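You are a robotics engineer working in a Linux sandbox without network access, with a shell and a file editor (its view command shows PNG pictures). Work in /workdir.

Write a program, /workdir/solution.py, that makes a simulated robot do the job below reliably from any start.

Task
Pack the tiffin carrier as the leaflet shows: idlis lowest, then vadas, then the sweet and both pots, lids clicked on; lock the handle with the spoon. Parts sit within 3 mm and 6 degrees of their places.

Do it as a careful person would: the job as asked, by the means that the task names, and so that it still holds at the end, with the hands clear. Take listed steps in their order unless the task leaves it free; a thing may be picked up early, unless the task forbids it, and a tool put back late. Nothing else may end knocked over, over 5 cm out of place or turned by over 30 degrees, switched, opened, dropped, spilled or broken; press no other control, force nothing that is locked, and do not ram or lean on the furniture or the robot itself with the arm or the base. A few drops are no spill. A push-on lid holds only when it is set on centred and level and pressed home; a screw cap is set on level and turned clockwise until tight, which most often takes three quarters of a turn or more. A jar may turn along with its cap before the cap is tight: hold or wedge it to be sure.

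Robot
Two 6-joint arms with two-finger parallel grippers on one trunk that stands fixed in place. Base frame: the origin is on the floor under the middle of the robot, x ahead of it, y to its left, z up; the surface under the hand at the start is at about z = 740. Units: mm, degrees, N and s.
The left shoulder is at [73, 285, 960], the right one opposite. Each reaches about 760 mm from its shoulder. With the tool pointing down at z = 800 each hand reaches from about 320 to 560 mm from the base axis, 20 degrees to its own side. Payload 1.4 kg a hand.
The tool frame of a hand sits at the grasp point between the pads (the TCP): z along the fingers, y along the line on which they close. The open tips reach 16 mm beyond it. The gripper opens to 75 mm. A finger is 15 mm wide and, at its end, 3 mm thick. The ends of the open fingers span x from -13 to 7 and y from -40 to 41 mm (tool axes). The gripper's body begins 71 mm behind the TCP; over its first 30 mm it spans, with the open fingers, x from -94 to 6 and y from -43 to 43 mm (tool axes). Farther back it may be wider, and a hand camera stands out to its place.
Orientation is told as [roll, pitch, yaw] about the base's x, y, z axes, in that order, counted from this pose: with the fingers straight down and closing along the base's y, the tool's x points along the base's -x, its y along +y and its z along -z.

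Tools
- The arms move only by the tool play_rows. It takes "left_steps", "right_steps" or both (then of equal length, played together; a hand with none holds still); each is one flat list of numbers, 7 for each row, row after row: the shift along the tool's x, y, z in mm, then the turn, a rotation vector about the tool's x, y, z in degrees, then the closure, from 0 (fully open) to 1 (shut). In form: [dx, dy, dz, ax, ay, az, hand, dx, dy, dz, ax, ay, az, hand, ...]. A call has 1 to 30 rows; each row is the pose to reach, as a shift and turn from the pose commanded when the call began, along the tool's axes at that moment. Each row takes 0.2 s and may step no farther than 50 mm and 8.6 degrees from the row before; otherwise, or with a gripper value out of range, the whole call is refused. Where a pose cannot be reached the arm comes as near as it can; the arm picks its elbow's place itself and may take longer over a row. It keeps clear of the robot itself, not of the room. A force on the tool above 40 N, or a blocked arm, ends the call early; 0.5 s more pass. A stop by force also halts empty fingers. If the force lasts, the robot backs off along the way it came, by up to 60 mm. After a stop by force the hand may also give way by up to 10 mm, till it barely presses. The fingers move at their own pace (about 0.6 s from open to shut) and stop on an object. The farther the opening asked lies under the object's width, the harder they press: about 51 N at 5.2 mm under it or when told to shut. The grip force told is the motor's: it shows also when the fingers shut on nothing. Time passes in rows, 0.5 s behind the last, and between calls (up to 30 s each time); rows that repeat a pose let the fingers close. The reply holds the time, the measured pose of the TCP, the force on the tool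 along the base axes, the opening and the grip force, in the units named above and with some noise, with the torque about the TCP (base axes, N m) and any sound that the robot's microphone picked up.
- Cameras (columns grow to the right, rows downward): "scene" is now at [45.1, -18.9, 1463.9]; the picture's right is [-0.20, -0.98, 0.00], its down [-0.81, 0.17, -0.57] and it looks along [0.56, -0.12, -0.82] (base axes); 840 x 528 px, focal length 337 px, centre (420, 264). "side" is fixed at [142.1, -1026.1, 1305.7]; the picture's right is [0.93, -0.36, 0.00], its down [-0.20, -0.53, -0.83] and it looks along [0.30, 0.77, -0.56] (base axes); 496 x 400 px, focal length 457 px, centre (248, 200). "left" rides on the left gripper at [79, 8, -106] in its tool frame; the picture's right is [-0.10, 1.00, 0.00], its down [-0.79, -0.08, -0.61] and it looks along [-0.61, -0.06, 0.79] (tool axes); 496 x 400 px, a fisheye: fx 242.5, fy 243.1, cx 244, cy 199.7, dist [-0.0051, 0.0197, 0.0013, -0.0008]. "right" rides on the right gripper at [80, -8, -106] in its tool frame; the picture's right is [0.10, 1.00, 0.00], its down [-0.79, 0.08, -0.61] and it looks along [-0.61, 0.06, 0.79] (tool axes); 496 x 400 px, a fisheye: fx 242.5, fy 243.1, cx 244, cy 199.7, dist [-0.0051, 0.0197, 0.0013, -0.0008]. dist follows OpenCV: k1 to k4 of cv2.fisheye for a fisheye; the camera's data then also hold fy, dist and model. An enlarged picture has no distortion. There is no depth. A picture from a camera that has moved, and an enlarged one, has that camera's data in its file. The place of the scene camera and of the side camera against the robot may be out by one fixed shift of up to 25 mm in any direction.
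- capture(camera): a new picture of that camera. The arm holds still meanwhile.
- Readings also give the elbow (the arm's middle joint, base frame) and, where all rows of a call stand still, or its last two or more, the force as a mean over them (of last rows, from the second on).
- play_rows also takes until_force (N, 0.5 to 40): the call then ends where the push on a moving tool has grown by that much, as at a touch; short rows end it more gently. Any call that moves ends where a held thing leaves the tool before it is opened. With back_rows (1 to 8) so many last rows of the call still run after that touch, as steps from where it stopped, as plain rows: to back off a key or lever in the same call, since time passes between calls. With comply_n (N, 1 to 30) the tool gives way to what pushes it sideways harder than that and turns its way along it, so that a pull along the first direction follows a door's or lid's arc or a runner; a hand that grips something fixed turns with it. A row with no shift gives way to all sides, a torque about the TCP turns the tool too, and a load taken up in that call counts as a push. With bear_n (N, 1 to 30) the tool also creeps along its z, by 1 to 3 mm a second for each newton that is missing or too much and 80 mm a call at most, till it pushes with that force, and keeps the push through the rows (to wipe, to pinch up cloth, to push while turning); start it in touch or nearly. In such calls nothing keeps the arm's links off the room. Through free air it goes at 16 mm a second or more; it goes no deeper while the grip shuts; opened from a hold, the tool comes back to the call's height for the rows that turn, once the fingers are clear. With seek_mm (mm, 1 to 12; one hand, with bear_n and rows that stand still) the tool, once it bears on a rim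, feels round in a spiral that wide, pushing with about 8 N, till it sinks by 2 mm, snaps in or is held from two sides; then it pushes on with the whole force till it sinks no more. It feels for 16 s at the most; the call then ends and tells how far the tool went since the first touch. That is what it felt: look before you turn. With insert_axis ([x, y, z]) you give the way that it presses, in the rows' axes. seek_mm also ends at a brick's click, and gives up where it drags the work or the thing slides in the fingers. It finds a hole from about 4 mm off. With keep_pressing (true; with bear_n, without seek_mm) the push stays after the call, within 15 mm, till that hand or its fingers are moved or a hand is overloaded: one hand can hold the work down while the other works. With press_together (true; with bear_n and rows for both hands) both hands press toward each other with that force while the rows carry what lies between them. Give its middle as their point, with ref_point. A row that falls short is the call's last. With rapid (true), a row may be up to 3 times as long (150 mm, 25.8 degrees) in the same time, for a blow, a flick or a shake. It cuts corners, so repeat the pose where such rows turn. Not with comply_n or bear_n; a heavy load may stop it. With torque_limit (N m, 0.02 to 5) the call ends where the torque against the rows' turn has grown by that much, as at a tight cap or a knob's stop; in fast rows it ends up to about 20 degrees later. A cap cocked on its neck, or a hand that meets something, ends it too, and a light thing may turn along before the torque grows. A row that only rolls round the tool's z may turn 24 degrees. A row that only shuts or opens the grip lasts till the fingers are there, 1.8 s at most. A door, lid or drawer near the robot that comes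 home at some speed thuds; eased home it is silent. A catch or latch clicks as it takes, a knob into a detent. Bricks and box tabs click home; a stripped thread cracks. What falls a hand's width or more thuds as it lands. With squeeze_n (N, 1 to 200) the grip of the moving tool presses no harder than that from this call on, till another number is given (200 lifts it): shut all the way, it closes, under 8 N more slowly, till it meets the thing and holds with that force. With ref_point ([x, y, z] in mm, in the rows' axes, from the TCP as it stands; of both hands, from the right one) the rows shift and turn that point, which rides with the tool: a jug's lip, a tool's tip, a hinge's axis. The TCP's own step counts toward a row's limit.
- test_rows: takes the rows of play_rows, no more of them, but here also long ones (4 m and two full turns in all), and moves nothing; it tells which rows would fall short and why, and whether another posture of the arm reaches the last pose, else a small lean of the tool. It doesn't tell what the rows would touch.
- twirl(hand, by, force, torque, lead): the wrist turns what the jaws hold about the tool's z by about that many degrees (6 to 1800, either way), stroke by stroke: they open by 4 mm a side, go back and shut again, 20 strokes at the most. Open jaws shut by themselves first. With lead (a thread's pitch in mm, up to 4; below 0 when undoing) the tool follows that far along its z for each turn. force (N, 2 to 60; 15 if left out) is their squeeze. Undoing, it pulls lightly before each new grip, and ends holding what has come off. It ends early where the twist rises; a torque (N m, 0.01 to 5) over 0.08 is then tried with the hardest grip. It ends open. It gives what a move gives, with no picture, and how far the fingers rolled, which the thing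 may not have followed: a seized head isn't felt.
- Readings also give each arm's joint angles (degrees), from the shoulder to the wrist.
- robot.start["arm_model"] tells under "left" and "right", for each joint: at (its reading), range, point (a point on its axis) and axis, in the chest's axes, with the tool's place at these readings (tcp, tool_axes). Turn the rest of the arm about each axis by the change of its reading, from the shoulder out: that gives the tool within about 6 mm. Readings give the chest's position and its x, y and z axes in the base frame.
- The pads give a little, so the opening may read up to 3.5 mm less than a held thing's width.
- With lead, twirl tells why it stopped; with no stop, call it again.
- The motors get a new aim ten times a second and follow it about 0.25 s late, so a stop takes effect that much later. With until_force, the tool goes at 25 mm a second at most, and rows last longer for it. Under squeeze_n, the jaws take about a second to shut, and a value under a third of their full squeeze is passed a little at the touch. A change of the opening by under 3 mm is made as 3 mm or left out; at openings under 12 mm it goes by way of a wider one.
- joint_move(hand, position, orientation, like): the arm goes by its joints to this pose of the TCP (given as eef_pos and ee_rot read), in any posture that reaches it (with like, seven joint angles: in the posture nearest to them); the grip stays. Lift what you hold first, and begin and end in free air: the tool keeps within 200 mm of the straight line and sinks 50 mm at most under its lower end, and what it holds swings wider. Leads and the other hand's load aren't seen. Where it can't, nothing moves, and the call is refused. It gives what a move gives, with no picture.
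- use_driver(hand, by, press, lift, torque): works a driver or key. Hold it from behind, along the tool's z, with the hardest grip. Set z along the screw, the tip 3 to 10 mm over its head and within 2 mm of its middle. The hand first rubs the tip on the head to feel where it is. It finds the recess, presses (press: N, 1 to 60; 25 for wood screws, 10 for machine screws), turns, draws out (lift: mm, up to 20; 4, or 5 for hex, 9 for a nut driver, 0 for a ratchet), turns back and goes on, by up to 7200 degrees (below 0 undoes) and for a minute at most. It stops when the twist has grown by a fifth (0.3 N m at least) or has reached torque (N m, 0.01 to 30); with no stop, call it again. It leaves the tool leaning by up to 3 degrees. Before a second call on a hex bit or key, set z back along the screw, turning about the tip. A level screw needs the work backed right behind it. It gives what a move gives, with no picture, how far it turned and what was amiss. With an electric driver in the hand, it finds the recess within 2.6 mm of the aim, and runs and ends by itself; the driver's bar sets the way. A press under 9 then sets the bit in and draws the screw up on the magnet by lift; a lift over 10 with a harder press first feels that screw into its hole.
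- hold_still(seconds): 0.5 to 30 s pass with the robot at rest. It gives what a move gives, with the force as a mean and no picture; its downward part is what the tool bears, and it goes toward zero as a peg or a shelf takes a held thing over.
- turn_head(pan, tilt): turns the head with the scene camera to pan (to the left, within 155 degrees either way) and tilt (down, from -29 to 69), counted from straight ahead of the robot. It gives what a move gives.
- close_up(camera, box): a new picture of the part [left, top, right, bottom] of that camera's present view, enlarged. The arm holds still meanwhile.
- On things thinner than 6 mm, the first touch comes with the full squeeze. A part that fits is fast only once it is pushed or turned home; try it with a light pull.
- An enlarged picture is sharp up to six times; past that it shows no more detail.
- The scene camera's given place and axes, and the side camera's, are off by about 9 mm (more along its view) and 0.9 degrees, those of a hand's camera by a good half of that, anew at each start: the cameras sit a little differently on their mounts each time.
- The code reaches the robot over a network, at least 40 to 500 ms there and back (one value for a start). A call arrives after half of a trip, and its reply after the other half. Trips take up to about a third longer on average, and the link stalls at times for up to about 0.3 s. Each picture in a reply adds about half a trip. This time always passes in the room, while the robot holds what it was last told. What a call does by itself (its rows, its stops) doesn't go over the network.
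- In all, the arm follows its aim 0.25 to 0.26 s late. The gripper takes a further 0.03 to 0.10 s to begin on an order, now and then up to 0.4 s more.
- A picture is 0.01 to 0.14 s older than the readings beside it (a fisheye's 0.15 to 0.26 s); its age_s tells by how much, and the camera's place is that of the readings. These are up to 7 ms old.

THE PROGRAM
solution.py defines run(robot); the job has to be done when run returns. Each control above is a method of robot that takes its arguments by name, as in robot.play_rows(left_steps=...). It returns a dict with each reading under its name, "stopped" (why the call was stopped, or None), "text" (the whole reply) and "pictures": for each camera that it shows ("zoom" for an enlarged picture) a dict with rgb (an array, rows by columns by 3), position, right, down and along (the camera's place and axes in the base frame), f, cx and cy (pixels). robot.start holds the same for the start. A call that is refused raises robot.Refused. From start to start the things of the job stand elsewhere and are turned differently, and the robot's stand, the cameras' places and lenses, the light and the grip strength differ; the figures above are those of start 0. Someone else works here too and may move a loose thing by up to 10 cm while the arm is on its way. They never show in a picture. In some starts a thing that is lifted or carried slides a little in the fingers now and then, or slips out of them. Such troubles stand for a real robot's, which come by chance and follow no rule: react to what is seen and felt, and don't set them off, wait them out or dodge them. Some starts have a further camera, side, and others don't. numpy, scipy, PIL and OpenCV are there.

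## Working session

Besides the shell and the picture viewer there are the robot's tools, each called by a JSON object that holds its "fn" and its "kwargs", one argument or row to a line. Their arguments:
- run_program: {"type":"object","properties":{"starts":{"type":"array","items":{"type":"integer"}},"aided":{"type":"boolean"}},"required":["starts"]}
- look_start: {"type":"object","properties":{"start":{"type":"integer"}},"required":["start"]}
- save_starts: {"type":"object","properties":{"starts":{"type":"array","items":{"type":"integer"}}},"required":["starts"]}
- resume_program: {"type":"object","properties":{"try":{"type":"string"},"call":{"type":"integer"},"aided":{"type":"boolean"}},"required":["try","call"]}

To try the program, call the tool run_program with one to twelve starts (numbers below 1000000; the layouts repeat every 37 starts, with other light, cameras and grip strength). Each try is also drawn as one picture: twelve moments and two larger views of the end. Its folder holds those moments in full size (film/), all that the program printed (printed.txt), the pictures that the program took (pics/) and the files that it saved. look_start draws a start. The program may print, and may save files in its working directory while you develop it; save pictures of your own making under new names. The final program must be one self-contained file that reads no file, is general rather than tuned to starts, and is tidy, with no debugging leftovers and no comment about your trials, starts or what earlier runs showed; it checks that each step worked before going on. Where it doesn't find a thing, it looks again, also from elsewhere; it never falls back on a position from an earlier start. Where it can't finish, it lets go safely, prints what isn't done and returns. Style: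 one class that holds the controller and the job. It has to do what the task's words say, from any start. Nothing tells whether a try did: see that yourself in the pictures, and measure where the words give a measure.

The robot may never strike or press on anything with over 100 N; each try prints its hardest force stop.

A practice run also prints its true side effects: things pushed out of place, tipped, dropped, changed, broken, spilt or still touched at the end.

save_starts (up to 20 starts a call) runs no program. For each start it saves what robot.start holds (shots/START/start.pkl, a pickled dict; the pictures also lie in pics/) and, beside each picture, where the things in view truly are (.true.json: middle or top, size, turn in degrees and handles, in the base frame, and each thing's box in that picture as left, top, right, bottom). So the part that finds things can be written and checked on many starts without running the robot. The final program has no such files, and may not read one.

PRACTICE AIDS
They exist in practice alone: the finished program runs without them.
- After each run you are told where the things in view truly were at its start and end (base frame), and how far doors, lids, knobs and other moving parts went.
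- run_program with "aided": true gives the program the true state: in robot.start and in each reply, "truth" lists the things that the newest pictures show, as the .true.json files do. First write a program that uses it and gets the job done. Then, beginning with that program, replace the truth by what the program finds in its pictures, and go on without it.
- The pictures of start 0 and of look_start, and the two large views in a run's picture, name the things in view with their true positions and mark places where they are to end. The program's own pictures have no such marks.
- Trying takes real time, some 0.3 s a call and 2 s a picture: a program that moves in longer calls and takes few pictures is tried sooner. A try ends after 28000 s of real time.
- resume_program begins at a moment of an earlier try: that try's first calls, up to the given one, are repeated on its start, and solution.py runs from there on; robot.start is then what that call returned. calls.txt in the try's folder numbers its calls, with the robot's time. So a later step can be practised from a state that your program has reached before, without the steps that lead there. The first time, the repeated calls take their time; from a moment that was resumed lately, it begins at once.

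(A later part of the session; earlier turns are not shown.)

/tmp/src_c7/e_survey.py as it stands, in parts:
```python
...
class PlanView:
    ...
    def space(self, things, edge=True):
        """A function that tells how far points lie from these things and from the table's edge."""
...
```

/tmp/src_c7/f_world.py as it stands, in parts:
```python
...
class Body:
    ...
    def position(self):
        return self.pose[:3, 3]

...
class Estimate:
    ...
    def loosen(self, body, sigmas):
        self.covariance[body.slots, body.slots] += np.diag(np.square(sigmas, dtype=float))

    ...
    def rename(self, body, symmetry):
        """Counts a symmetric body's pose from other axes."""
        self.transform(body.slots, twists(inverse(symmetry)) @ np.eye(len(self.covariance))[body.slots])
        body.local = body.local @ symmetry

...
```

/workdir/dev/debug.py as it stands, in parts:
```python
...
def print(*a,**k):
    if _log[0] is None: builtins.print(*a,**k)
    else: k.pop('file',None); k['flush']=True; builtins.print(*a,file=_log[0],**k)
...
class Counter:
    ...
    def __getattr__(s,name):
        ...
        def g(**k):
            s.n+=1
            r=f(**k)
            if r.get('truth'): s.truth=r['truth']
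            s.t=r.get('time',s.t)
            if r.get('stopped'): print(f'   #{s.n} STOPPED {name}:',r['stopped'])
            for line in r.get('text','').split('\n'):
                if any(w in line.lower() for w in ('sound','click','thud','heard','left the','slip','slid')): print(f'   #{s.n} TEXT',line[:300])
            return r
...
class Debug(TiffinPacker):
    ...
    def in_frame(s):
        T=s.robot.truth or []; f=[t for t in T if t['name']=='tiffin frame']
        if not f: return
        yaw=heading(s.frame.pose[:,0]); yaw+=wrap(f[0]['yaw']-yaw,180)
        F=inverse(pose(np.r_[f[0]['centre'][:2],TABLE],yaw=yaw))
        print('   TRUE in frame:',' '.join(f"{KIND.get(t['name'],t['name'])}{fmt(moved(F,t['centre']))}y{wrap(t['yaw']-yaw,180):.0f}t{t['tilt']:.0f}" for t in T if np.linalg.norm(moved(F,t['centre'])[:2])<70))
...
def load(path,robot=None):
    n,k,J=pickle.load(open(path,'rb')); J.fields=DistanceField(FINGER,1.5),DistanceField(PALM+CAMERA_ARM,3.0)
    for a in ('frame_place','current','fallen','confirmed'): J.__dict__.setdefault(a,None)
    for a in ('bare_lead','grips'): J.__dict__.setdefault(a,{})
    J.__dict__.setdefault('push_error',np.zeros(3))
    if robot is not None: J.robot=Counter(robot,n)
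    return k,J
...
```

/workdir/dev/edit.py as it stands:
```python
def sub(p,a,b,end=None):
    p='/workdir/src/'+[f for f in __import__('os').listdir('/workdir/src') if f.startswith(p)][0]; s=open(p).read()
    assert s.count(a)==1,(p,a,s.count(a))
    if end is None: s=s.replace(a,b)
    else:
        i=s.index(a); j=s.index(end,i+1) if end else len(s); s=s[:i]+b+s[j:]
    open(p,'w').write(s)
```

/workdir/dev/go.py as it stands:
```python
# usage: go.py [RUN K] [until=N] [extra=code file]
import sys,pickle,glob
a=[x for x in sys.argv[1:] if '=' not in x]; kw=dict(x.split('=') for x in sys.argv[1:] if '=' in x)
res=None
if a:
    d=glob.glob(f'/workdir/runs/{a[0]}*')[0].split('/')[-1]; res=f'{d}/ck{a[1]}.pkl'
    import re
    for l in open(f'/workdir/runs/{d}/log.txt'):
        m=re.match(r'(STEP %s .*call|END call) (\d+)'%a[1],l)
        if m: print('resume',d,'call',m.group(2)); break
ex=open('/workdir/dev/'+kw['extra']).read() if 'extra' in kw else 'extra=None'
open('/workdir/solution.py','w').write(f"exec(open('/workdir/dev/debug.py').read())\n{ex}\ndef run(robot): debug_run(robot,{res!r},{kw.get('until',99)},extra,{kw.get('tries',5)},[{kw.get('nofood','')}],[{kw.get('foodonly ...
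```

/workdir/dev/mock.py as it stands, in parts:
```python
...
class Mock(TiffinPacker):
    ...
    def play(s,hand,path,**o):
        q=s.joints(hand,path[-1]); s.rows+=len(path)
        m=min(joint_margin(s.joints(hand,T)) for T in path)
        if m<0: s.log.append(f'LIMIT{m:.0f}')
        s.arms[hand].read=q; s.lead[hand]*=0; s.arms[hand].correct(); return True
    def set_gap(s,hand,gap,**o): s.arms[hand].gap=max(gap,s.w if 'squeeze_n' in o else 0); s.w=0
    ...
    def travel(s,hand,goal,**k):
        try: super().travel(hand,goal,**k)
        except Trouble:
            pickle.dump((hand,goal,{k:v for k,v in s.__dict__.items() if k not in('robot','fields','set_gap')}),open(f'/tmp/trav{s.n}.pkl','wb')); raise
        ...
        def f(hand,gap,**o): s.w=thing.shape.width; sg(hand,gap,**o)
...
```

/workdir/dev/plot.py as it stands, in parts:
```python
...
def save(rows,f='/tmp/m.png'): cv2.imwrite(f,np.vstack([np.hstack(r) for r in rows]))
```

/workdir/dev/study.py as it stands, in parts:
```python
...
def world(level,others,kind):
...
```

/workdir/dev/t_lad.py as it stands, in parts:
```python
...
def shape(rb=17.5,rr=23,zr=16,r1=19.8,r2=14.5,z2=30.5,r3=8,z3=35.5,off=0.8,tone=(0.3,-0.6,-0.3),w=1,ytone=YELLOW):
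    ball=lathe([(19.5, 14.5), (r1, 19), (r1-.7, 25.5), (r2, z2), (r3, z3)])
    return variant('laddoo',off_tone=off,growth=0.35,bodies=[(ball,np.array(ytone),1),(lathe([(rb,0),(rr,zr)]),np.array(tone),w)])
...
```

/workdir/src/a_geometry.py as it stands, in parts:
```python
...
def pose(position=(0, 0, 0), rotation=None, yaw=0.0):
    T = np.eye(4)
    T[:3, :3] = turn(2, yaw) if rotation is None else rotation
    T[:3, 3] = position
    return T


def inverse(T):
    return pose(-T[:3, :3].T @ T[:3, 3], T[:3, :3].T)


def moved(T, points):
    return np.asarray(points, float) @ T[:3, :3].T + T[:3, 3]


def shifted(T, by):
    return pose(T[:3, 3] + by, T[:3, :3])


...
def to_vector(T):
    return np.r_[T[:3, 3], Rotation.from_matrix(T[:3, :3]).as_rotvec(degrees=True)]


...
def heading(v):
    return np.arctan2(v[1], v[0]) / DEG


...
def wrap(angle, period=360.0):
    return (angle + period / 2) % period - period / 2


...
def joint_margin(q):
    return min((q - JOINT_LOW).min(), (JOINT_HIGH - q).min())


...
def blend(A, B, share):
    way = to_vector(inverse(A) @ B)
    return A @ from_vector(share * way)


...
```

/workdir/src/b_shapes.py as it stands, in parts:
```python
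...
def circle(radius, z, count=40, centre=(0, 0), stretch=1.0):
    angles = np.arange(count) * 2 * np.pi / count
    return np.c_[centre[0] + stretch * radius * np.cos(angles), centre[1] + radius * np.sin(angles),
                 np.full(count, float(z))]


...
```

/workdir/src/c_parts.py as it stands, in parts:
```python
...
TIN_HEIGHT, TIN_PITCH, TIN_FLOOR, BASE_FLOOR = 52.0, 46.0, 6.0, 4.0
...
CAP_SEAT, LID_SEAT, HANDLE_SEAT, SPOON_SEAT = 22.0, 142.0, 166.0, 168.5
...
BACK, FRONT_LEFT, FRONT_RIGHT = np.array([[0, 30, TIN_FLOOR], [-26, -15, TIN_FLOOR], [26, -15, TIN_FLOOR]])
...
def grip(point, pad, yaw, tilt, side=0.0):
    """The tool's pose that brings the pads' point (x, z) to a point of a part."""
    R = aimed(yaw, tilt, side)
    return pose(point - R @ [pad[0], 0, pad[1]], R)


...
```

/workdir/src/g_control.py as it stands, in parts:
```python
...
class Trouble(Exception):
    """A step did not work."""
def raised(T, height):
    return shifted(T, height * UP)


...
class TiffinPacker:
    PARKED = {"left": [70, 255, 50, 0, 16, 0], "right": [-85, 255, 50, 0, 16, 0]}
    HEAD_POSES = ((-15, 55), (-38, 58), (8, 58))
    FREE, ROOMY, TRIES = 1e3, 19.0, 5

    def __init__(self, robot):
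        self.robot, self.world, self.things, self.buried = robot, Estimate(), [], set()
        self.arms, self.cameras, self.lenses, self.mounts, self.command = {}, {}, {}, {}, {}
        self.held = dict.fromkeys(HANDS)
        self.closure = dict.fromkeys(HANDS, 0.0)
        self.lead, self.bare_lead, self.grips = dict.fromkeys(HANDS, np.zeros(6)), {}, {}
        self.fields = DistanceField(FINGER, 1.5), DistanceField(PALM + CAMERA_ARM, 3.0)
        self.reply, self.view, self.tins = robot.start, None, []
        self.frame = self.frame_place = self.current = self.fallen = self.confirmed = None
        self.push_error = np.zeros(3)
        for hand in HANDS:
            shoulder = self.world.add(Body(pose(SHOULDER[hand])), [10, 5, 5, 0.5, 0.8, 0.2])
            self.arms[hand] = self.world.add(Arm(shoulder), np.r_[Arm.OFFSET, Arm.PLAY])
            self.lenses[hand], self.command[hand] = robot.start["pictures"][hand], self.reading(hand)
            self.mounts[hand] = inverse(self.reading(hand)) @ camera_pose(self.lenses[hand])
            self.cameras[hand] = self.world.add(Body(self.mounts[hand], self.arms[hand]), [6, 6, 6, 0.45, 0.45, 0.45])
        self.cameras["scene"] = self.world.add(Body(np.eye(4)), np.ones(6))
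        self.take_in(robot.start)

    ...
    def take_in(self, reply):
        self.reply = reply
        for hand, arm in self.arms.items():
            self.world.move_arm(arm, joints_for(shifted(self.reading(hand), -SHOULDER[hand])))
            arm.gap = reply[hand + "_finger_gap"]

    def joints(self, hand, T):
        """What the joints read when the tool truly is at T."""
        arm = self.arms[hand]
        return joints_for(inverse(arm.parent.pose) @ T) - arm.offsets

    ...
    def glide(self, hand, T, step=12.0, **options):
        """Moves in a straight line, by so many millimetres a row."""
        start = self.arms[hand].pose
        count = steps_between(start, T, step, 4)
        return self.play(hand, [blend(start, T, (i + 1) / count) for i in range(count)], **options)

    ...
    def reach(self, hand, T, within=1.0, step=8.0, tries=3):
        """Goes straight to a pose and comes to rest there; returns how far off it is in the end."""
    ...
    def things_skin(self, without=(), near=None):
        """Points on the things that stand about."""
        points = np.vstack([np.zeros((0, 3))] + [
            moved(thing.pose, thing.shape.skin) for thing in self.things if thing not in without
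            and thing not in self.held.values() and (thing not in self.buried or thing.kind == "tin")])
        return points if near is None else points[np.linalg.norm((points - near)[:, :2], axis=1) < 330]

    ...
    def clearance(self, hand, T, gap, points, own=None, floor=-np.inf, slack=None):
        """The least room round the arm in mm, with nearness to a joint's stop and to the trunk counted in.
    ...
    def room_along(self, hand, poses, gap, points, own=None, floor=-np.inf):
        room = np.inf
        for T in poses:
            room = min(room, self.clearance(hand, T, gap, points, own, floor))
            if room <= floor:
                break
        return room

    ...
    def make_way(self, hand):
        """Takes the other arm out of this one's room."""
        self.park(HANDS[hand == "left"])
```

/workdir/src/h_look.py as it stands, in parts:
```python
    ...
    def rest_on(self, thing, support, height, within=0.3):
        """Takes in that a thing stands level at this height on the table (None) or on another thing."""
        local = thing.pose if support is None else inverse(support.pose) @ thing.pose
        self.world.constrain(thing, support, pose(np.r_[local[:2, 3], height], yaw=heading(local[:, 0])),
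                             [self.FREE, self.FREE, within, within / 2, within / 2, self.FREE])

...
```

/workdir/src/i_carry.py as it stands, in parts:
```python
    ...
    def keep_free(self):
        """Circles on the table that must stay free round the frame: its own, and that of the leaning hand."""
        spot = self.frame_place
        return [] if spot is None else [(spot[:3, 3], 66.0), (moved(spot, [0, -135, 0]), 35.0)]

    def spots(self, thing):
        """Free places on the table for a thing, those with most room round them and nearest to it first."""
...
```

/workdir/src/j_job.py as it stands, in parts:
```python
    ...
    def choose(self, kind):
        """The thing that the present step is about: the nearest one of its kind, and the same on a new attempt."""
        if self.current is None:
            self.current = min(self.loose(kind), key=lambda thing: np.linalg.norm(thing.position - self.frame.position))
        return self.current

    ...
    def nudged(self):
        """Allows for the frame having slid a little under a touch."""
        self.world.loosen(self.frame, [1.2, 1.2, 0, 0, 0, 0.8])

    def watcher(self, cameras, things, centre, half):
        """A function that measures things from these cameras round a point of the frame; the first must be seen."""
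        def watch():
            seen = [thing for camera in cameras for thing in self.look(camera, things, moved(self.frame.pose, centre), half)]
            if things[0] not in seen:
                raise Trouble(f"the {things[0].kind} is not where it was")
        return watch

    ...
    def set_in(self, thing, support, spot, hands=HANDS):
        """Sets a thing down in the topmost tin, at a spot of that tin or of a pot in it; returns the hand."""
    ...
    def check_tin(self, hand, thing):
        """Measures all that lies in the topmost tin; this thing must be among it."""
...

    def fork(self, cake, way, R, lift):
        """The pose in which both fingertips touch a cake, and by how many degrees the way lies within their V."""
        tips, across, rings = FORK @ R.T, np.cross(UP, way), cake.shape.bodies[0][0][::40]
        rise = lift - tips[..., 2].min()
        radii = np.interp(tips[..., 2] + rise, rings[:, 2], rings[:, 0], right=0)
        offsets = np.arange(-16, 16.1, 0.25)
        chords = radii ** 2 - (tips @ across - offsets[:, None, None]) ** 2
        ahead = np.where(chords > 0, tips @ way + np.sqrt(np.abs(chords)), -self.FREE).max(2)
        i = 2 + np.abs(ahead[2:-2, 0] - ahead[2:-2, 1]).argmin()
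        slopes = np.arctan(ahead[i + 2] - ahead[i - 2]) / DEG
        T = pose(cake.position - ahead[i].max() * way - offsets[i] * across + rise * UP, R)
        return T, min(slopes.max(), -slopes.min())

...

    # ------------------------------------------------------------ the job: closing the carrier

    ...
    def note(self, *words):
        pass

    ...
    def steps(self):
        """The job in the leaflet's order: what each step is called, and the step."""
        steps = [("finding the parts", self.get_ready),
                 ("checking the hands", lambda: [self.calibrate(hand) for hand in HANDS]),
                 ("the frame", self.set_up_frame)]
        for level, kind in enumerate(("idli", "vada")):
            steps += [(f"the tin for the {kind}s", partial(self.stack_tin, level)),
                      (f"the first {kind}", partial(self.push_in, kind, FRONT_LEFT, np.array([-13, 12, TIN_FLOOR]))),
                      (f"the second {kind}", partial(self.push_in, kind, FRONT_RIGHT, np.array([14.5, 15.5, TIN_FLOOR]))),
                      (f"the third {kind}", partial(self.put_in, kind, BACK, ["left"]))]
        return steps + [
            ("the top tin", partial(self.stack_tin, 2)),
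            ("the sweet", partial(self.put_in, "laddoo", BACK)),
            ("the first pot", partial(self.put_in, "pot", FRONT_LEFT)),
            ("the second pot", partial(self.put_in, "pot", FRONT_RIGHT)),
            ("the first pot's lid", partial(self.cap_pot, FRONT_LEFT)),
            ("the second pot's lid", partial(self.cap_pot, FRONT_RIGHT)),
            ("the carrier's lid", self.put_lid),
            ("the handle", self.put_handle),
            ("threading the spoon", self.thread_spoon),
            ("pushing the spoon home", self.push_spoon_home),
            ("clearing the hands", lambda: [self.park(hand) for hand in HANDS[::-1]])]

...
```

View /tmp/m.png

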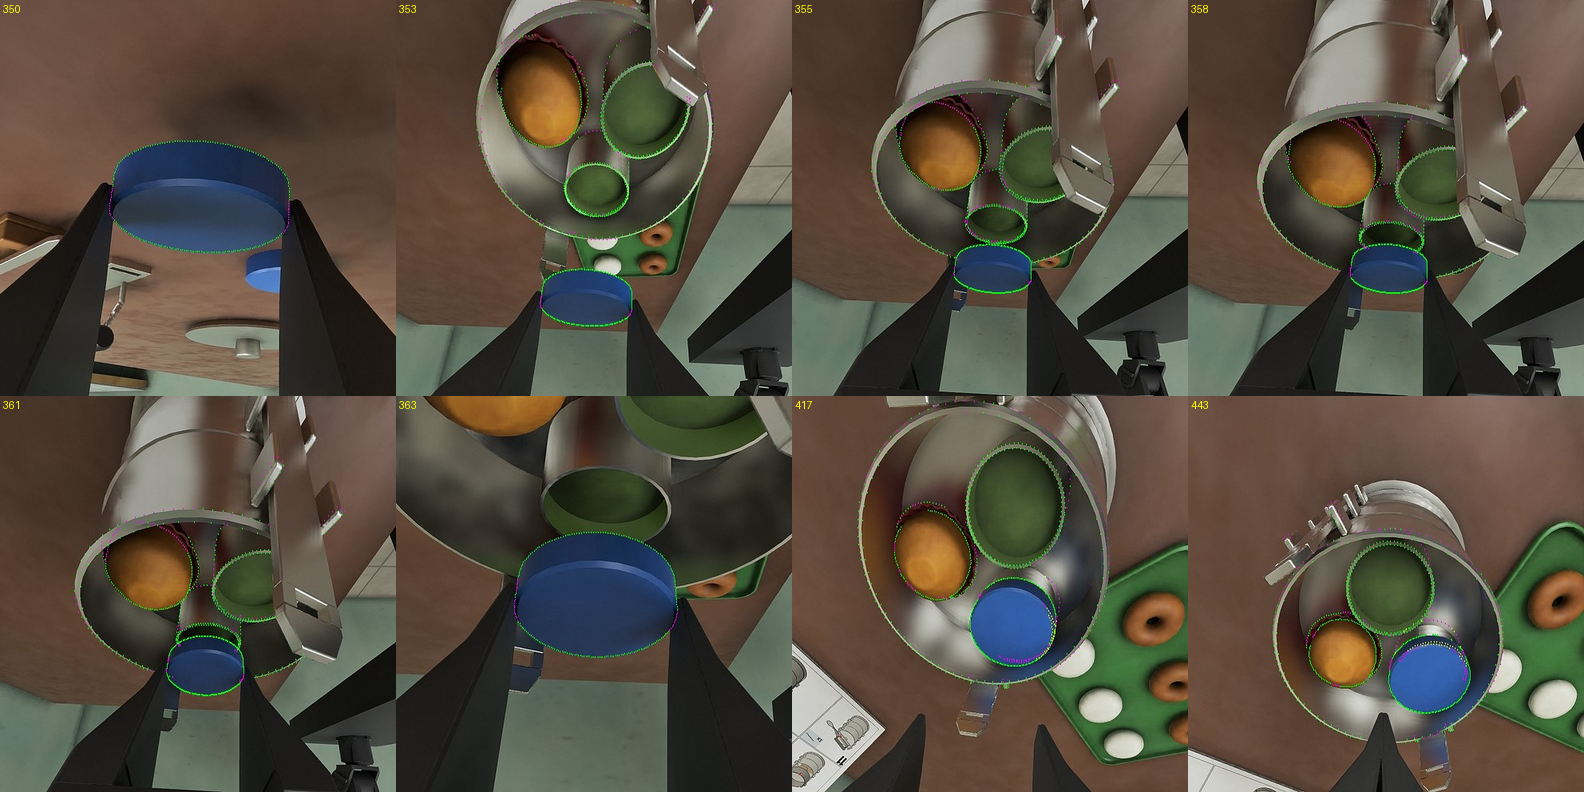

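```bash
cd /workdir; rm -rf /tmp/src_c8; cp -r src /tmp/src_c8; cat dev/edit.py; cat > /tmp/e1.py <<'EOF'
exec(open('/workdir/dev/edit.py').read())
s=open('/workdir/src/j_job.py').read()
a=s.index("    def fork(self"); b=s.index("    # ------------------------------------------------------------ the job: closing")
open('/workdir/dev/old_push.txt','w').write(s[a:b])
new='''    def touch_top(self, piece, stroke, hands):
        """Brings shut fingers just over a piece, where they have room for a stroke; returns the hand and its pose on it."""
        tin, points = self.tins[-1], self.things_skin([piece], piece.position)
        touch = lambda *way: grip(piece.position + piece.shape.height * UP, FINGERTIP, *way)
        best, hand, way = -self.FREE, None, None
        for option in product(hands, range(0, 360, 15), (-8, 0, 8, 16, 24, 32), (0, 8, -8, 16, -16)):
            T, cost = touch(*option[1:]), 0.15 * (abs(option[2]) + abs(option[3]))
            poses = [shifted(T, stroke - 4 * UP), raised(T, -4), shifted(T, stroke + 40 * UP), raised(T, 40)]
            room = min(self.room_along(option[0], poses, 0, points, floor=best + cost), 12) if 12 - cost > best else 0
            if room > 2 and room - cost > best:
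                best, hand, way = room - cost, option[0], option[1:]
        if hand is None:
            raise Trouble(f"no room for the fingers on the {piece.kind}")
        self.note("touch", hand, best, np.array(way))
        self.make_way(hand)
        self.set_gap(hand, 0, squeeze_n=30)
        self.travel(hand, raised(touch(*way), 45))
        self.watcher([hand], [tin, piece], tin.local[:3, 3] + 45 * UP, 85)()
        if self.reach(hand, raised(touch(*way), 5), 1.0) > 4:
            raise Trouble(f"something is in the way of the fingers over the {piece.kind}")
        return hand, touch(*way)

    def lift_off(self, hand, command):
        """Takes the push off the fingers and draws them up from where they are."""
        here = self.arms[hand].pose
        self.play(hand, [blend(command, here, share) for share in (0.3, 0.6, 0.8, 1)] + [raised(here, up) for up in (3, 8, 16, 28, 45)])
        self.nudged()

    def drag(self, piece, spot, hands=HANDS):
        """Slides a piece to a spot of its tin under a light touch of the shut fingers."""
        aim = lambda: (moved(self.tins[-1].pose, spot) - piece.position) * [1, 1, 0]
        hand, touch = self.touch_top(piece, aim(), hands)
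        arm, stroke, command = self.arms[hand], aim(), raised(touch, -self.LIGHT)
        self.glide(hand, command, step=1.5)
        start, onward = arm.position, stroke
        self.note("touched", start - touch[:3, 3], self.reply[hand + "_wrist_force"])
        for _ in range(5):
            shares = np.linspace(0, 1, 2 + int(np.linalg.norm(onward) / 1.5))[1:]
            self.play(hand, [shifted(command, share * onward) for share in shares])
            command, short = shifted(command, onward), (start + stroke - arm.position) * [1, 1, 0]
            self.note("dragged", stroke, short, arm.position[2] - touch[2, 3], self.reply[hand + "_wrist_force"])
            if np.linalg.norm(short) < 0.5:
                break
            onward = np.clip(0.9 * short, -3, 3)
        went = (arm.position - start) * [1, 1, 0]
        self.lift_off(hand, command)
        self.world.rename(piece, pose(inverse(piece.pose)[:3, :3] @ went))
        self.world.loosen(piece, np.array([1, 1, 0, 0, 0, 0]) * (1.5 + 0.1 * np.linalg.norm(went)))
        expected = piece.local[:3, 3].copy()
        self.check_tin(hand, piece)
        self.note("drag error", piece.local[:3, 3] - expected)

    def off(self, piece, spot):
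        """How far a piece lies beside its spot."""
        return (piece.local[:3, 3] - spot) * [1, 1, 0]

    def drag_home(self, piece, spot, hands=HANDS):
        for attempt in range(7):
            self.note(piece.kind, "off", self.off(piece, spot))
            if np.linalg.norm(self.off(piece, spot)) < 1.4 + 0.15 * attempt:
                return
            self.drag(piece, spot, hands)
        raise Trouble(f"the {piece.kind} is not at its place")

    def put_cake(self, kind, spot, start):
        """Beside the front spots the fingers have no room round a cake: it is set down at start and dragged on."""
        cake, tin = self.choose(kind), self.tins[-1]
        self.check_tin("left" if cake.parent is tin else self.set_in(cake, tin, start, ["left"]), cake)
        self.drag_home(cake, spot, ["left"])

    def put_in(self, kind, spot, hands=HANDS):
        """Sets a piece at its spot of the topmost tin, and anew as long as it lies off that."""
        piece, tin, allowance = self.choose(kind), self.tins[-1], np.zeros(3)
        for attempt in range(5):
            placed = attempt or piece.parent is not tin
            self.check_tin(self.set_in(piece, tin, spot - allowance, hands) if placed else hands[0], piece)
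            off = self.off(piece, spot)
            self.note(kind, "off", off)
            if np.linalg.norm(off) < 1.7 + 0.25 * attempt:
                return
            allowance = np.clip(allowance + 0.5 * off * bool(placed), -2, 2)
        raise Trouble(f"the {kind} is not at its place")

    def press(self, cap):
        """Presses a pot's lid straight down with the shut fingers, till it snaps or the push is too hard."""
        hand, touch = self.touch_top(cap, np.zeros(3), HANDS)
        arm, command = self.arms[hand], raised(touch, -3)
        self.glide(hand, command, step=1.5)
        start, rest = arm.position, np.array(self.reply[hand + "_wrist_force"]) * [0.5, 0.5, 0]
        for _ in range(18):
            force = self.reply[hand + "_wrist_force"] - rest
            self.note("press", arm.position - touch[:3, 3], command[:3, 3] - touch[:3, 3], force)
            if self.snapped or force[2] > 31:
                break
            command = shifted(command, np.r_[np.clip(0.6 * (force + start - arm.position)[:2], -3, 3), -4.5])
            self.play(hand, [command] * 2)
        self.lift_off(hand, command)
        self.world.loosen(cap, [1.5, 1.5, 3, 2, 2, 0])
        return hand

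    def cap_pot(self, spot):
        cap, tin = self.choose("cap"), self.tins[-1]
        pot = min((thing for thing in self.things if thing.kind == "pot"),
                  key=lambda pot: np.linalg.norm(pot.position - moved(tin.pose, spot)))
        for _ in range(3):
            if pot.parent is cap:
                break
            self.snapped = False
            self.check_tin(self.set_in(cap, pot, (CAP_SEAT + 2) * UP), cap)
            self.note("cap on pot", to_vector(inverse(pot.pose) @ cap.pose))
            hand = self.press(cap)
            if self.snapped:
                self.rest_on(cap, tin, TIN_FLOOR + CAP_SEAT)
                self.world.put(pot, pose(-CAP_SEAT * UP), np.full(6, 0.1), cap)
            self.check_tin(hand, cap)
        if pot.parent is not cap:
            raise Trouble("a pot's lid does not click on")
        self.drag_home(cap, spot)

'''
open('/workdir/src/j_job.py','w').write(s[:a]+new+s[b:])
sub('j','partial(self.push_in, kind, FRONT_LEFT','partial(self.put_cake, kind, FRONT_LEFT')
sub('j','partial(self.push_in, kind, FRONT_RIGHT','partial(self.put_cake, kind, FRONT_RIGHT')
sub('g','        self.push_error = np.zeros(3)\n','        self.snapped = False\n')
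sub('g','''        self.reply = reply
''','''        self.reply = reply
        self.snapped |= "snap" in reply["text"]
''')
sub('g','FREE, ROOMY, TRIES = 1e3, 19.0, 5','FREE, ROOMY, LIGHT, TRIES = 1e3, 19.0, 9.0, 5')
EOF
python /tmp/e1.py; grep -n "CAP_SEAT" src/c_parts.py; sed -n 128,141p src/b_shapes.py; sed -n 60,96p src/b_shapes.py; python - <<'EOF'
import pickle
s=pickle.load(open('/workdir/shots/0/start.pkl','rb')); print(s['text'][:1500]); print('snap' in s['text'])
EOF
```

```text
def sub(p,a,b,end=None):
    p='/workdir/src/'+[f for f in __import__('os').listdir('/workdir/src') if f.startswith(p)][0]; s=open(p).read()
    assert s.count(a)==1,(p,a,s.count(a))
    if end is None: s=s.replace(a,b)
    else:
        i=s.index(a); j=s.index(end,i+1) if end else len(s); s=s[:i]+b+s[j:]
    open(p,'w').write(s)
8:CAP_SEAT, LID_SEAT, HANDLE_SEAT, SPOON_SEAT = 22.0, 142.0, 166.0, 168.5
        flat = np.array([(planes[..., :3] @ layer.reshape(-1, 3).T + planes[..., 3:]).max(1).min(0)
                         for layer in grid]).reshape(grid.shape[:3])
        self.values = np.where(flat > 0, np.maximum(flat, (ndimage.distance_transform_edt(flat > 0) - 1) * step), flat)

    def nearest(self, points):
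        points = points[((points > self.low) & (points < self.high)).all(1)]
        return ndimage.map_coordinates(self.values, ((points - self.low) / self.step).T, order=1).min(initial=self.RANGE)


GRIPPER_SKIN = np.vstack([skin_of(solid, 12) for solid in PALM + CAMERA_ARM + [
    np.vstack(FINGER_SECTIONS[::3]) * [1, side, 1] + [0, side * FULL_GAP / 4, 0] for side in (-1, 1)]])
BALL = unit([point for point in box(*[np.linspace(-1, 1, 5)] * 3) if np.abs(point).max() == 1])
FORK_GAP = 13.0  # the opening with which two fingertips push a round thing
FORK = np.array([(skin_of(FINGER[0], 1.2) + [0, FORK_GAP / 2, 0]) * side for side in (1, MIRROR)])
    return [np.array([ring[(i + k) % count] for ring in rings for k in (0, 1)]) for i in range(count)]


def planes_of(corners):
    """A convex solid as a fixed number of half-spaces."""
    return np.resize(np.unique(ConvexHull(corners).equations.round(3), axis=0), (PLANES, 4))


def skin_of(corners, step=4.0):
    """Points all over a convex solid's surface."""
    points = []
    for a, b, c in corners[ConvexHull(corners).simplices]:
        n = int(max(np.linalg.norm(b - a), np.linalg.norm(c - a), np.linalg.norm(c - b)) / step) + 1
        u, v = np.tril_indices(n + 1)
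        points.append(a + np.outer(u - v, b - a) / n + np.outer(v, c - a) / n)
    points = np.vstack([corners] + points)
    return points[np.unique((points / (0.6 * step)).round(), axis=0, return_index=True)[1]]


def moved_planes(T, planes):
    normals = planes[..., :3] @ T[:3, :3].T
    return np.concatenate([normals, (planes[..., 3] - normals @ T[:3, 3])[..., None]], -1)


# ---------------------------------------------------------------- the gripper, in the tool's axes
# One finger is given with its pad at y = 0; the other is its mirror image.

FINGER_SECTIONS = [box((back, 6.5), (0, thick), (z,)) for z, back, thick in (
    (15, -5.4, 2.8), (-11.6, -28.8, 7.6), (-26, -41, 13.6), (-40, -57, 19.5), (-50, -95, 22.5), (-68, -95, 24))]
FINGER = [np.vstack(pair) for pair in zip(FINGER_SECTIONS, FINGER_SECTIONS[1:])]
PALM = [box((-94, 6), (-43, 43), (-68, -84)), box((-94, -72), (-20, 20), (-83, -105)),
        np.vstack([circle(29, z, 12, (-44, 0)) for z in (-83, -205)])]
CAMERA_ARM = [box((-16, 75), (-12, 12), (-125, -108)), box((68, 106), (-22, 22), (-136, -98))]
FINGER_PLANES, PALM_PLANES = (np.array([planes_of(solid) for solid in solids]) for solids in (FINGER, PALM))
MIRROR = np.array([1, -1, 1])


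time: 0.0
left_eef_pos: [272.9, 1.7, 979.0]
left_ee_rot: [-0.3, -0.1, -0.2]
left_wrist_force: [-0.2, 0.3, 1.6]
left_ft_torque: [-0.01, -0.02, 0.01]
left_finger_gap: 75.0
left_finger_force: 0.0
left_joint angles: [49.2, 27.4, 0.0, 70.7, 81.7, 89.9, 49.0]
left_elbow: [152.0, 193.0, 1193.9]
right_eef_pos: [326.3, -294.8, 977.3]
right_ee_rot: [0.3, -0.2, 0.0]
right_wrist_force: [1.8, -0.4, 0.6]
right_ft_torque: [0.04, 0.01, 0.04]
right_finger_gap: 75.0
right_finger_force: 0.0
right_joint angles: [0.8, 8.1, 0.0, 96.5, 75.2, 89.7, 0.8]
right_elbow: [117.0, -298.9, 1220.9]
chest position: [0.1, 0.0, 960.0]
chest axes: [[1.0, 0.0, 0.0], [0.0, 1.0, 0.0], [0.0, 0.0, 1.0]]
head pan, tilt: [-11.7, 55.4]
False
```

```bash
cd /workdir; cat > /tmp/e2.py <<'EOF'
exec(open('/workdir/dev/edit.py').read())
sub('b','FORK_GAP = 13.0','FINGERTIP = (3.5, 15)  # x and z of the point with which shut fingers press\n',end='')
sub('c','CAP_SEAT, LID_SEAT, HANDLE_SEAT, SPOON_SEAT = 22.0,','CAP_SEAT, LID_SEAT, HANDLE_SEAT, SPOON_SEAT = 22.7,')
EOF
python /tmp/e2.py; tail -5 src/b_shapes.py
sed -i "s/J.__dict__.setdefault('push_error',np.zeros(3))/J.__dict__.setdefault('snapped',False)/; s/'sound','click','thud'/'sound','click','snap','thud'/" dev/debug.py
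cat > dev/x_drag.py <<'EOF'
def extra(J):
    me=int(os.getcwd().split('start')[-1].split('_')[0])
    kind='idli' if me in (1,2) else 'vada'; Debug.LIGHT=9 if me in (1,9) else 6
    for spot,start in ((FRONT_LEFT,np.array([-13,12,TIN_FLOOR])),(FRONT_RIGHT,np.array([14.5,15.5,TIN_FLOOR]))):
        J.current=None
        J.check_tin(J.set_in(J.choose(kind),J.tins[-1],start,['left']),J.current)
        J.drag(J.current,spot,['left']); J.note('off',J.off(J.current,spot)); J.in_frame()
        for d in ([0,3,0],[-3*np.sign(spot[0]),0,0],[0,0,0]):
            J.drag(J.current,spot+d,['left']); J.note('off',J.off(J.current,spot+d)); J.in_frame()
EOF
cat dev/mock.py; python dev/go.py until=4 tries=2 extra=x_drag.py
```

```text
GRIPPER_SKIN = np.vstack([skin_of(solid, 12) for solid in PALM + CAMERA_ARM + [
    np.vstack(FINGER_SECTIONS[::3]) * [1, side, 1] + [0, side * FULL_GAP / 4, 0] for side in (-1, 1)]])
BALL = unit([point for point in box(*[np.linspace(-1, 1, 5)] * 3) if np.abs(point).max() == 1])
FINGERTIP = (3.5, 15)  # x and z of the point with which shut fingers press
# perfect robot, no pictures: tests the planning alone
exec(open('/workdir/dev/core.py').read())
import types
_mod=types.ModuleType('tiffin_dev'); sys.modules['tiffin_dev']=_mod
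for _c in (Body,Arm,Estimate,PlanView): _c.__module__='tiffin_dev'; setattr(_mod,_c.__name__,_c)
Body.__getstate__=lambda s:{k:v for k,v in s.__dict__.items() if k!='shape'}
def _bs(s,d): s.__dict__.update(d); s.shape=SHAPES.get(s.kind)
Body.__setstate__=_bs
class Mock(TiffinPacker):
    def __init__(s,n,verbose):
        class R: start=pickle.load(open(f'/workdir/shots/{n}/start.pkl','rb'))
        super().__init__(R); s.n=n; s.reply=dict(s.reply); s.v=verbose; s.log=[]; s.rows=0
    def play(s,hand,path,**o):
        q=s.joints(hand,path[-1]); s.rows+=len(path)
        m=min(joint_margin(s.joints(hand,T)) for T in path)
        if m<0: s.log.append(f'LIMIT{m:.0f}')
        s.arms[hand].read=q; s.lead[hand]*=0; s.arms[hand].correct(); return True
    def set_gap(s,hand,gap,**o): s.arms[hand].gap=max(gap,s.w if 'squeeze_n' in o else 0); s.w=0
    def look(s,c,things,*a,**k): return things
    def look_at(s,*a,**k): return True
    def calibrate(s,h): pass
    def travel(s,hand,goal,**k):
        try: super().travel(hand,goal,**k)
        except Trouble:
            pickle.dump((hand,goal,{k:v for k,v in s.__dict__.items() if k not in('robot','fields','set_gap')}),open(f'/tmp/trav{s.n}.pkl','wb')); raise
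    def shut_on(s,hand,thing): s.arms[hand].gap=thing.shape.width; return True
    def press(s,cap):
        s.reply=dict(s.reply,text='click'); return super().press(cap)
    def take(s,thing,way):
        sg=s.set_gap
        def f(hand,gap,**o): s.w=thing.shape.width; sg(hand,gap,**o)
        s.set_gap=f; P=to_polar(way.grip)
        s.log.append(f"{thing.kind}:{way.hand[0]}{P[4]:.0f}/{P[5]:.0f}({way.take_room:.0f},{way.put_room:.0f})")
        r=super().take(thing,way); del s.set_gap; return r
    def pull_nearer(s,t): s.log.append('PULL'); super().pull_nearer(t)
    def seat(s,h,p,d=0): return super().seat(h,p,0)
    def put_on_table(s,hand,place): s.log.append(f'>[{place[0,3]:.0f},{place[1,3]:.0f},{heading(place[:,0]):.0f}]'); super().put_on_table(hand,place)
    def note(s,*a):
        if a[0]=='push': s.log.append(f'p{a[2]:.1f}'+(f'<{a[3]:.0f},{a[4][0]:.0f},{a[4][1]:.0f},{wrap(a[5]):.0f}>' if len(a)>3 else ''))
    def find_all(s):
        L,top=pickle.load(open(f'/workdir/dev/layout{s.n}.pkl','rb'))
        s.view=PlanView.__new__(PlanView); s.view.top=top
        for k,T in L: s.things.append(s.world.add(Body(trued(T),kind=k),np.ones(6)*.1))
        s.frame=s.loose('frame')[0]
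if __name__=='__main__':
    import traceback
    for n in map(int,sys.argv[1:]):
        J=Mock(n,True); t0=time.time(); J.w=0
        try:
            for nm,st in J.steps(): J.current=None; st()
        except Trouble as e: J.log.append('TROUBLE '+str(e)+' @'+'/'.join(f.name for f in traceback.extract_tb(e.__traceback__)[2:]))
        print(n,f'{time.time()-t0:.0f}s rows',J.rows,' '.join(J.log),flush=True)
```

```bash
cd /workdir; python - <<'EOF'
s=open('dev/mock.py').read()
s=s.replace("s.reply=dict(s.reply,text='click'); return super().press(cap)","h=super().press(cap); s.snapped=True; return h")
s=s.replace("""if a[0]=='push': s.log.append(f'p{a[2]:.1f}'+(f'<{a[3]:.0f},{a[4][0]:.0f},{a[4][1]:.0f},{wrap(a[5]):.0f}>' if len(a)>3 else ''))""","""if a[0]=='touch': s.log.append(f't{a[1][0]}{a[2]:.1f}<{wrap(a[3][0]-heading(s.frame.pose[:,0])):.0f},{a[3][1]:.0f},{a[3][2]:.0f}>')""")
open('dev/mock.py','w').write(s)
EOF
ls dev/layout*; (timeout 500 python dev/mock.py 8 & timeout 500 python dev/mock.py 9; wait)
```

```text
dev/layout0.pkl
dev/layout10.pkl
dev/layout11.pkl
dev/layout13.pkl
dev/layout16.pkl
dev/layout17.pkl
dev/layout18.pkl
dev/layout3.pkl
dev/layout5.pkl
dev/layout7.pkl
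dev/layout8.pkl
dev/layout9.pkl
9 29s rows 584 pot:l18/0(39,39) >[420,20,-40] frame:r54/0(39,39) >[400,-120,-129] tin:r22/0(39,14) idli:l26/8(14,6) TROUBLE no room for the fingers on the idli @drag_home/drag/touch_top
8 154s rows 3460 cap:r26/0(20,39) >[400,-280,0] frame:r30/0(39,39) >[380,-150,-121] tin:r22/0(14,14) idli:l24/8(17,6) tl-3.8<76,32,8> idli:l30/-8(17,5) tl-2.6<106,24,-8> idli:l44/0(15,7) tin:r12/0(36,18) vada:l30/8(17,6) tl-2.7<76,24,8> vada:l34/-8(19,6) tl-1.5<106,16,-16> vada:l42/0(15,7) tin:l32/0(24,19) laddoo:r44/0(18,8) pot:r42/0(29,9) pot:r8/0(39,6) cap:r38/0(15,5) tr8.6<91,16,0> cap:r10/0(13,5) tr8.7<91,16,0> lid:r32/0(18,16) handle:r20/0(39,28) spoon:r0/0(7,16) >[340,-480,-90] spoon:r34/0(19,35)
```

```bash
cd /workdir; cat > dev/t_touch.py <<'EOF'
__name__='x'
exec(open('/workdir/dev/mock.py').read())
class Stop(Exception): pass
class M(Mock):
    def touch_top(s,piece,stroke,hands):
        points=s.things_skin([piece],piece.position); fy=heading(s.frame.pose[:,0]); out=[]
        for hand in HANDS:
          for yaw,tilt,side in product(range(0,360,15),(-16,-8,0,8,16,24,32,40),(0,8,-8,16,-16,24,-24)):
            T=grip(piece.position+piece.shape.height*UP,FINGERTIP,fy+yaw,tilt,side)
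            poses=[shifted(T,stroke-4*UP),raised(T,-4),shifted(T,stroke+40*UP),raised(T,40)]
            if s.clearance(hand,poses[0],0,points,floor=1)>1:
                r=[s.clearance(hand,P,0,points) for P in poses]; out.append((min(r),hand,yaw,tilt,side,np.round(r,1),round(joint_margin(s.joints(hand,poses[0])))))
        out.sort(key=lambda o:-o[0]); print(piece.kind)
        for h in HANDS:
            for o in [o for o in out if o[1]==h][:6]: print('  ',o[1:])
        s.hand=hands[0]
    def drag(s,piece,spot,hands):
        s.touch_top(piece,(moved(s.tins[-1].pose,spot)-piece.position)*[1,1,0],hands); piece.local=pose(np.r_[spot[:2],piece.local[2,3]])
J=M(int(sys.argv[1]),True); J.w=0
for nm,st in J.steps()[:10]: J.current=None; st()
EOF
(timeout 500 python dev/t_touch.py 9 >/tmp/a9 & timeout 500 python dev/t_touch.py 8 >/tmp/a8; wait); cat /tmp/a9; head -26 /tmp/a8
```

```text
idli
   ('left', 75, 32, 8, array([2.3, 7.7, 2.2, 7.2]), 69)
   ('left', 75, 16, 8, array([2.2, 7.9, 2.2, 7.9]), 36)
   ('left', 75, 24, 8, array([2. , 7.5, 2.1, 7.4]), 53)
   ('left', 75, 32, 16, array([5.7, 2. , 9.3, 1.8]), 68)
   ('left', 90, 24, 8, array([ 1.6, 11.9,  1.6, 13.5]), 48)
   ('left', 90, 32, 8, array([ 1.6, 13.5,  1.6, 13.5]), 64)
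   ('right', 105, 8, 16, array([5.7, 6.8, 6.3, 7. ]), 62)
   ('right', 90, 0, 16, array([ 5. ,  3. , 12.4,  3.1]), 56)
   ('right', 60, 0, 8, array([3. , 6.4, 3.8, 7.3]), 24)
   ('right', 90, 40, 16, array([ 2.8,  2.8, 13.4,  2.7]), 48)
   ('right', 255, 32, -8, array([2.2, 7.7, 2.3, 8.4]), 18)
   ('right', 75, 0, 8, array([ 2. ,  6.3,  2.2, 13.4]), 40)
idli
   ('left', 105, 32, -16, array([5.7, 3.9, 9.3, 3.9]), 71)
   ('left', 90, 40, -16, array([ 2.8,  4.1, 14.9,  4.1]), 74)
   ('left', 105, 24, -8, array([2.4, 5.7, 2.3, 5.2]), 53)
   ('left', 105, 32, -8, array([2.4, 5.7, 2.2, 5. ]), 66)
   ('left', 105, 16, -8, array([2.4, 7.2, 2.2, 7.2]), 37)
   ('left', 90, 24, -8, array([ 1.7, 12.6,  1.7, 12.6]), 52)
   ('right', 90, 40, -16, array([ 2.8,  4.1, 14.9,  4.1]), 26)
   ('right', 165, 8, 24, array([ 2.5,  3.9,  2.6, 17.2]), 40)
   ('right', 105, 0, -8, array([ 2.6,  3.6,  2.5, 15.5]), 30)
   ('right', 90, 0, -8, array([ 1.7,  1.9,  1.7, 13.8]), 30)
   ('right', 180, 16, 24, array([1.8, 2.7, 1.6, 5.3]), 40)
   ('right', 90, 0, -16, array([ 5. ,  1.1, 13.2,  4.9]), 18)
idli
   ('left', 75, 32, 8, array([2.3, 7.7, 2.2, 7.2]), 63)
   ('left', 75, 24, 8, array([2. , 7.5, 2.1, 7.4]), 47)
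   ('left', 90, 24, 8, array([ 1.6, 11.9,  1.6, 13.5]), 40)
   ('left', 90, 32, 8, array([ 1.6,  4.5,  1.6, 13.5]), 55)
   ('left', 60, 32, 8, array([ 1.3, -0.9,  0.6, -1.3]), 67)
   ('left', 75, 32, 16, array([ 5.7, -1.3,  9.3,  1.8]), 59)
   ('right', 105, 8, 16, array([5.7, 6.8, 6.3, 7. ]), 57)
   ('right', 90, 0, 16, array([ 5. ,  3. , 12.4,  3.1]), 59)
   ('right', 60, 0, 8, array([3. , 6.4, 3.8, 7.3]), 36)
   ('right', 90, 40, 16, array([ 2.8,  2.8, 13.4,  2.7]), 34)
   ('right', 255, 24, -8, array([2.4, 7.4, 2.4, 7.3]), 9)
   ('right', 75, 8, 8, array([ 2. , 10.8,  2.2, 10.8]), 49)
idli
   ('left', 105, 32, -16, array([5.7, 3.9, 9.3, 3.9]), 65)
   ('left', 90, 40, -16, array([ 2.8,  4.1, 14.9,  4.1]), 71)
   ('left', 105, 24, -8, array([2.4, 5.7, 2.3, 5.2]), 45)
   ('left', 105, 32, -8, array([2.4, 5.7, 2.2, 5. ]), 57)
   ('left', 90, 24, -8, array([ 1.7, 12.6,  1.7, 12.6]), 45)
   ('left', 90, 32, -8, array([ 1.7, 12.6,  1.7, 12.6]), 59)
   ('right', 75, 8, -16, array([ 5.7,  4.6,  6.4, 10.6]), 27)
   ('right', 120, 0, -8, array([2.9, 6.1, 4.6, 9.9]), 37)
   ('right', 165, 8, 24, array([ 2.5,  3.9,  2.6, 17.2]), 37)
   ('right', 105, 0, -8, array([ 2.6,  3.6,  2.5, 15.5]), 36)
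   ('right', 90, 0, -8, array([ 1.7,  1.9,  1.7, 13.8]), 35)
   ('right', 180, 16, 24, array([1.8, 2.7, 1.6, 5.3]), 36)Traceback (most recent call last):
  File "/workdir/dev/t_touch.py", line 20, in <module>
    for nm,st in J.steps()[:10]: J.current=None; st()
                                                 ~~^^
  File "/tmp/all_0.py", line 1821, in stack_tin
    hand, turned = self.fetch(tin, lambda: raised(frame.pose, floor), over + 20, grips=upright_grips)
                   ~~~~~~~~~~^^^^^^^^^^^^^^^^^^^^^^^^^^^^^^^^^^^^^^^^^^^^^^^^^^^^^^^^^^^^^^^^^^^^^^^^
  File "/tmp/all_0.py", line 1538, in fetch
    self.move_aside(thing, ways)
    ~~~~~~~~~~~~~~~^^^^^^^^^^^^^
  File "/tmp/all_0.py", line 1515, in move_aside
    way = self.way_to_table(thing, ways[::1 + len(ways) // 10], wanted)
  File "/tmp/all_0.py", line 1506, in way_to_table
    raise Trouble(f"no free spot for the {thing.kind}")
x.Trouble: no free spot for the tin
```

```bash
cd /workdir; cat > /tmp/e3.py <<'EOF'
exec(open('/workdir/dev/edit.py').read())
sub('j','''        best, hand, way = -self.FREE, None, None
''','''        best = (-self.FREE, 0, None, None)

        def improved(hand, way):
            T, cost = touch(*way), 0.06 * np.abs(way[1:]).sum()
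            poses = [shifted(T, stroke - 3 * UP), raised(T, -3), shifted(T, stroke + 40 * UP), raised(T, 40)]
            room = min(self.room_along(hand, poses, 0, points, floor=max(best[0] + cost, -1)), 10)
            return (room - cost, room, hand, way) if room > max(best[0] + cost, -1) else best

        for hand, *way in product(hands, range(0, 360, 15), (0, 8, 16, 24, 32), (0, 11, -11, 20, -20)):
            best = improved(hand, np.array(way, float))
        for scale, step in product((1, 1, 0.5) if best[2] else (), product((-6, 0, 6), (-4, 0, 4), (-3, 0, 3))):
            best = improved(best[2], best[3] + scale * np.array(step))
        _, room, hand, way = best
        if room < 1.5:
            raise Trouble(f"no room for the fingers on the {piece.kind}")
        self.note("touch", hand, room, way)
''',end='        self.make_way(hand)')
EOF
python /tmp/e3.py; cat > dev/plan.py <<'EOF'
def plan(J,fn='/tmp/plan.png',marks=()):
    im=np.full((760,1300,3),255,np.uint8); px=lambda p:(int(600-p[1]),int(900-p[0]))
    e=J.view.space([])
    for x in range(150,900,6):
        for y in range(-690,600,6):
            if e([x,y])[0]>0: cv2.circle(im,px((x,y)),3,(230,230,230),-1)
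    for t in J.things:
        P=moved(t.pose,t.shape.skin); cv2.polylines(im,[cv2.convexHull(np.array([px(p) for p in P],np.int32))],True,(0,0,0)); cv2.putText(im,t.kind,px(t.position),0,0.4,(200,0,0))
    for c,r in J.keep_free(): cv2.circle(im,px(c),int(r),(0,0,255))
    for h in HANDS:
        for r in (300,400,500): cv2.circle(im,px(SHOULDER[h]),r,(150,200,150))
    for m in marks: cv2.circle(im,px(m),2,(255,0,255),-1)
    Image.fromarray(im).save(fn)
EOF
cat > dev/t_fail.py <<'EOF'
__name__='x'
exec(open('/workdir/dev/mock.py').read()); exec(open('/workdir/dev/plan.py').read())
import traceback
J=Mock(int(sys.argv[1]),True); J.w=0
try:
    for nm,st in J.steps(): J.current=None; st()
except Trouble as e:
    print(e,'/'.join(f.name for f in traceback.extract_tb(e.__traceback__)[2:])); t=J.current
    plan(J,marks=[T[:3,3] for T in J.spots(t)]); print(t.position)
    pickle.dump({k:v for k,v in J.__dict__.items() if k not in('robot','fields','set_gap')},open('/tmp/fail.pkl','wb'))
print(' '.join(J.log))
EOF
(timeout 500 python dev/t_fail.py 9 & timeout 500 python dev/mock.py 18; wait)
```

```text
no free spot for the tin fetch/move_aside/way_to_table
[724.49  92.46 740.01]
pot:l18/0(39,39) >[420,20,-40] frame:r54/0(39,39) >[400,-120,-129] tin:r22/0(39,14) idli:l26/8(14,6) tl6.3<75,18,11> idli:l30/-8(15,5) tl6.4<102,18,-11> idli:l44/0(20,7)
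18 149s rows 2091 LIMIT-5 LIMIT-0 cap:r26/0(29,29) >[520,-100,40] frame:r54/0(39,39) >[400,-40,-123] tin:r22/0(39,14) idli:l26/8(16,6) tl6.3<75,18,11> idli:l34/-8(16,5) tl8.5<93,8,-12> idli:l44/0(15,7) tin:r22/0(39,14) vada:l30/8(13,6) tl8.0<84,10,12> vada:l34/-8(17,6) tl8.8<99,8,-12> vada:l42/0(17,7) PULL tin:l52/0(15,16) >[480,-220,120] tin:r22/0(31,19) PULL TROUBLE the laddoo is out of reach @set_in/fetch/move_aside/pull_nearer/pull_nearer
```

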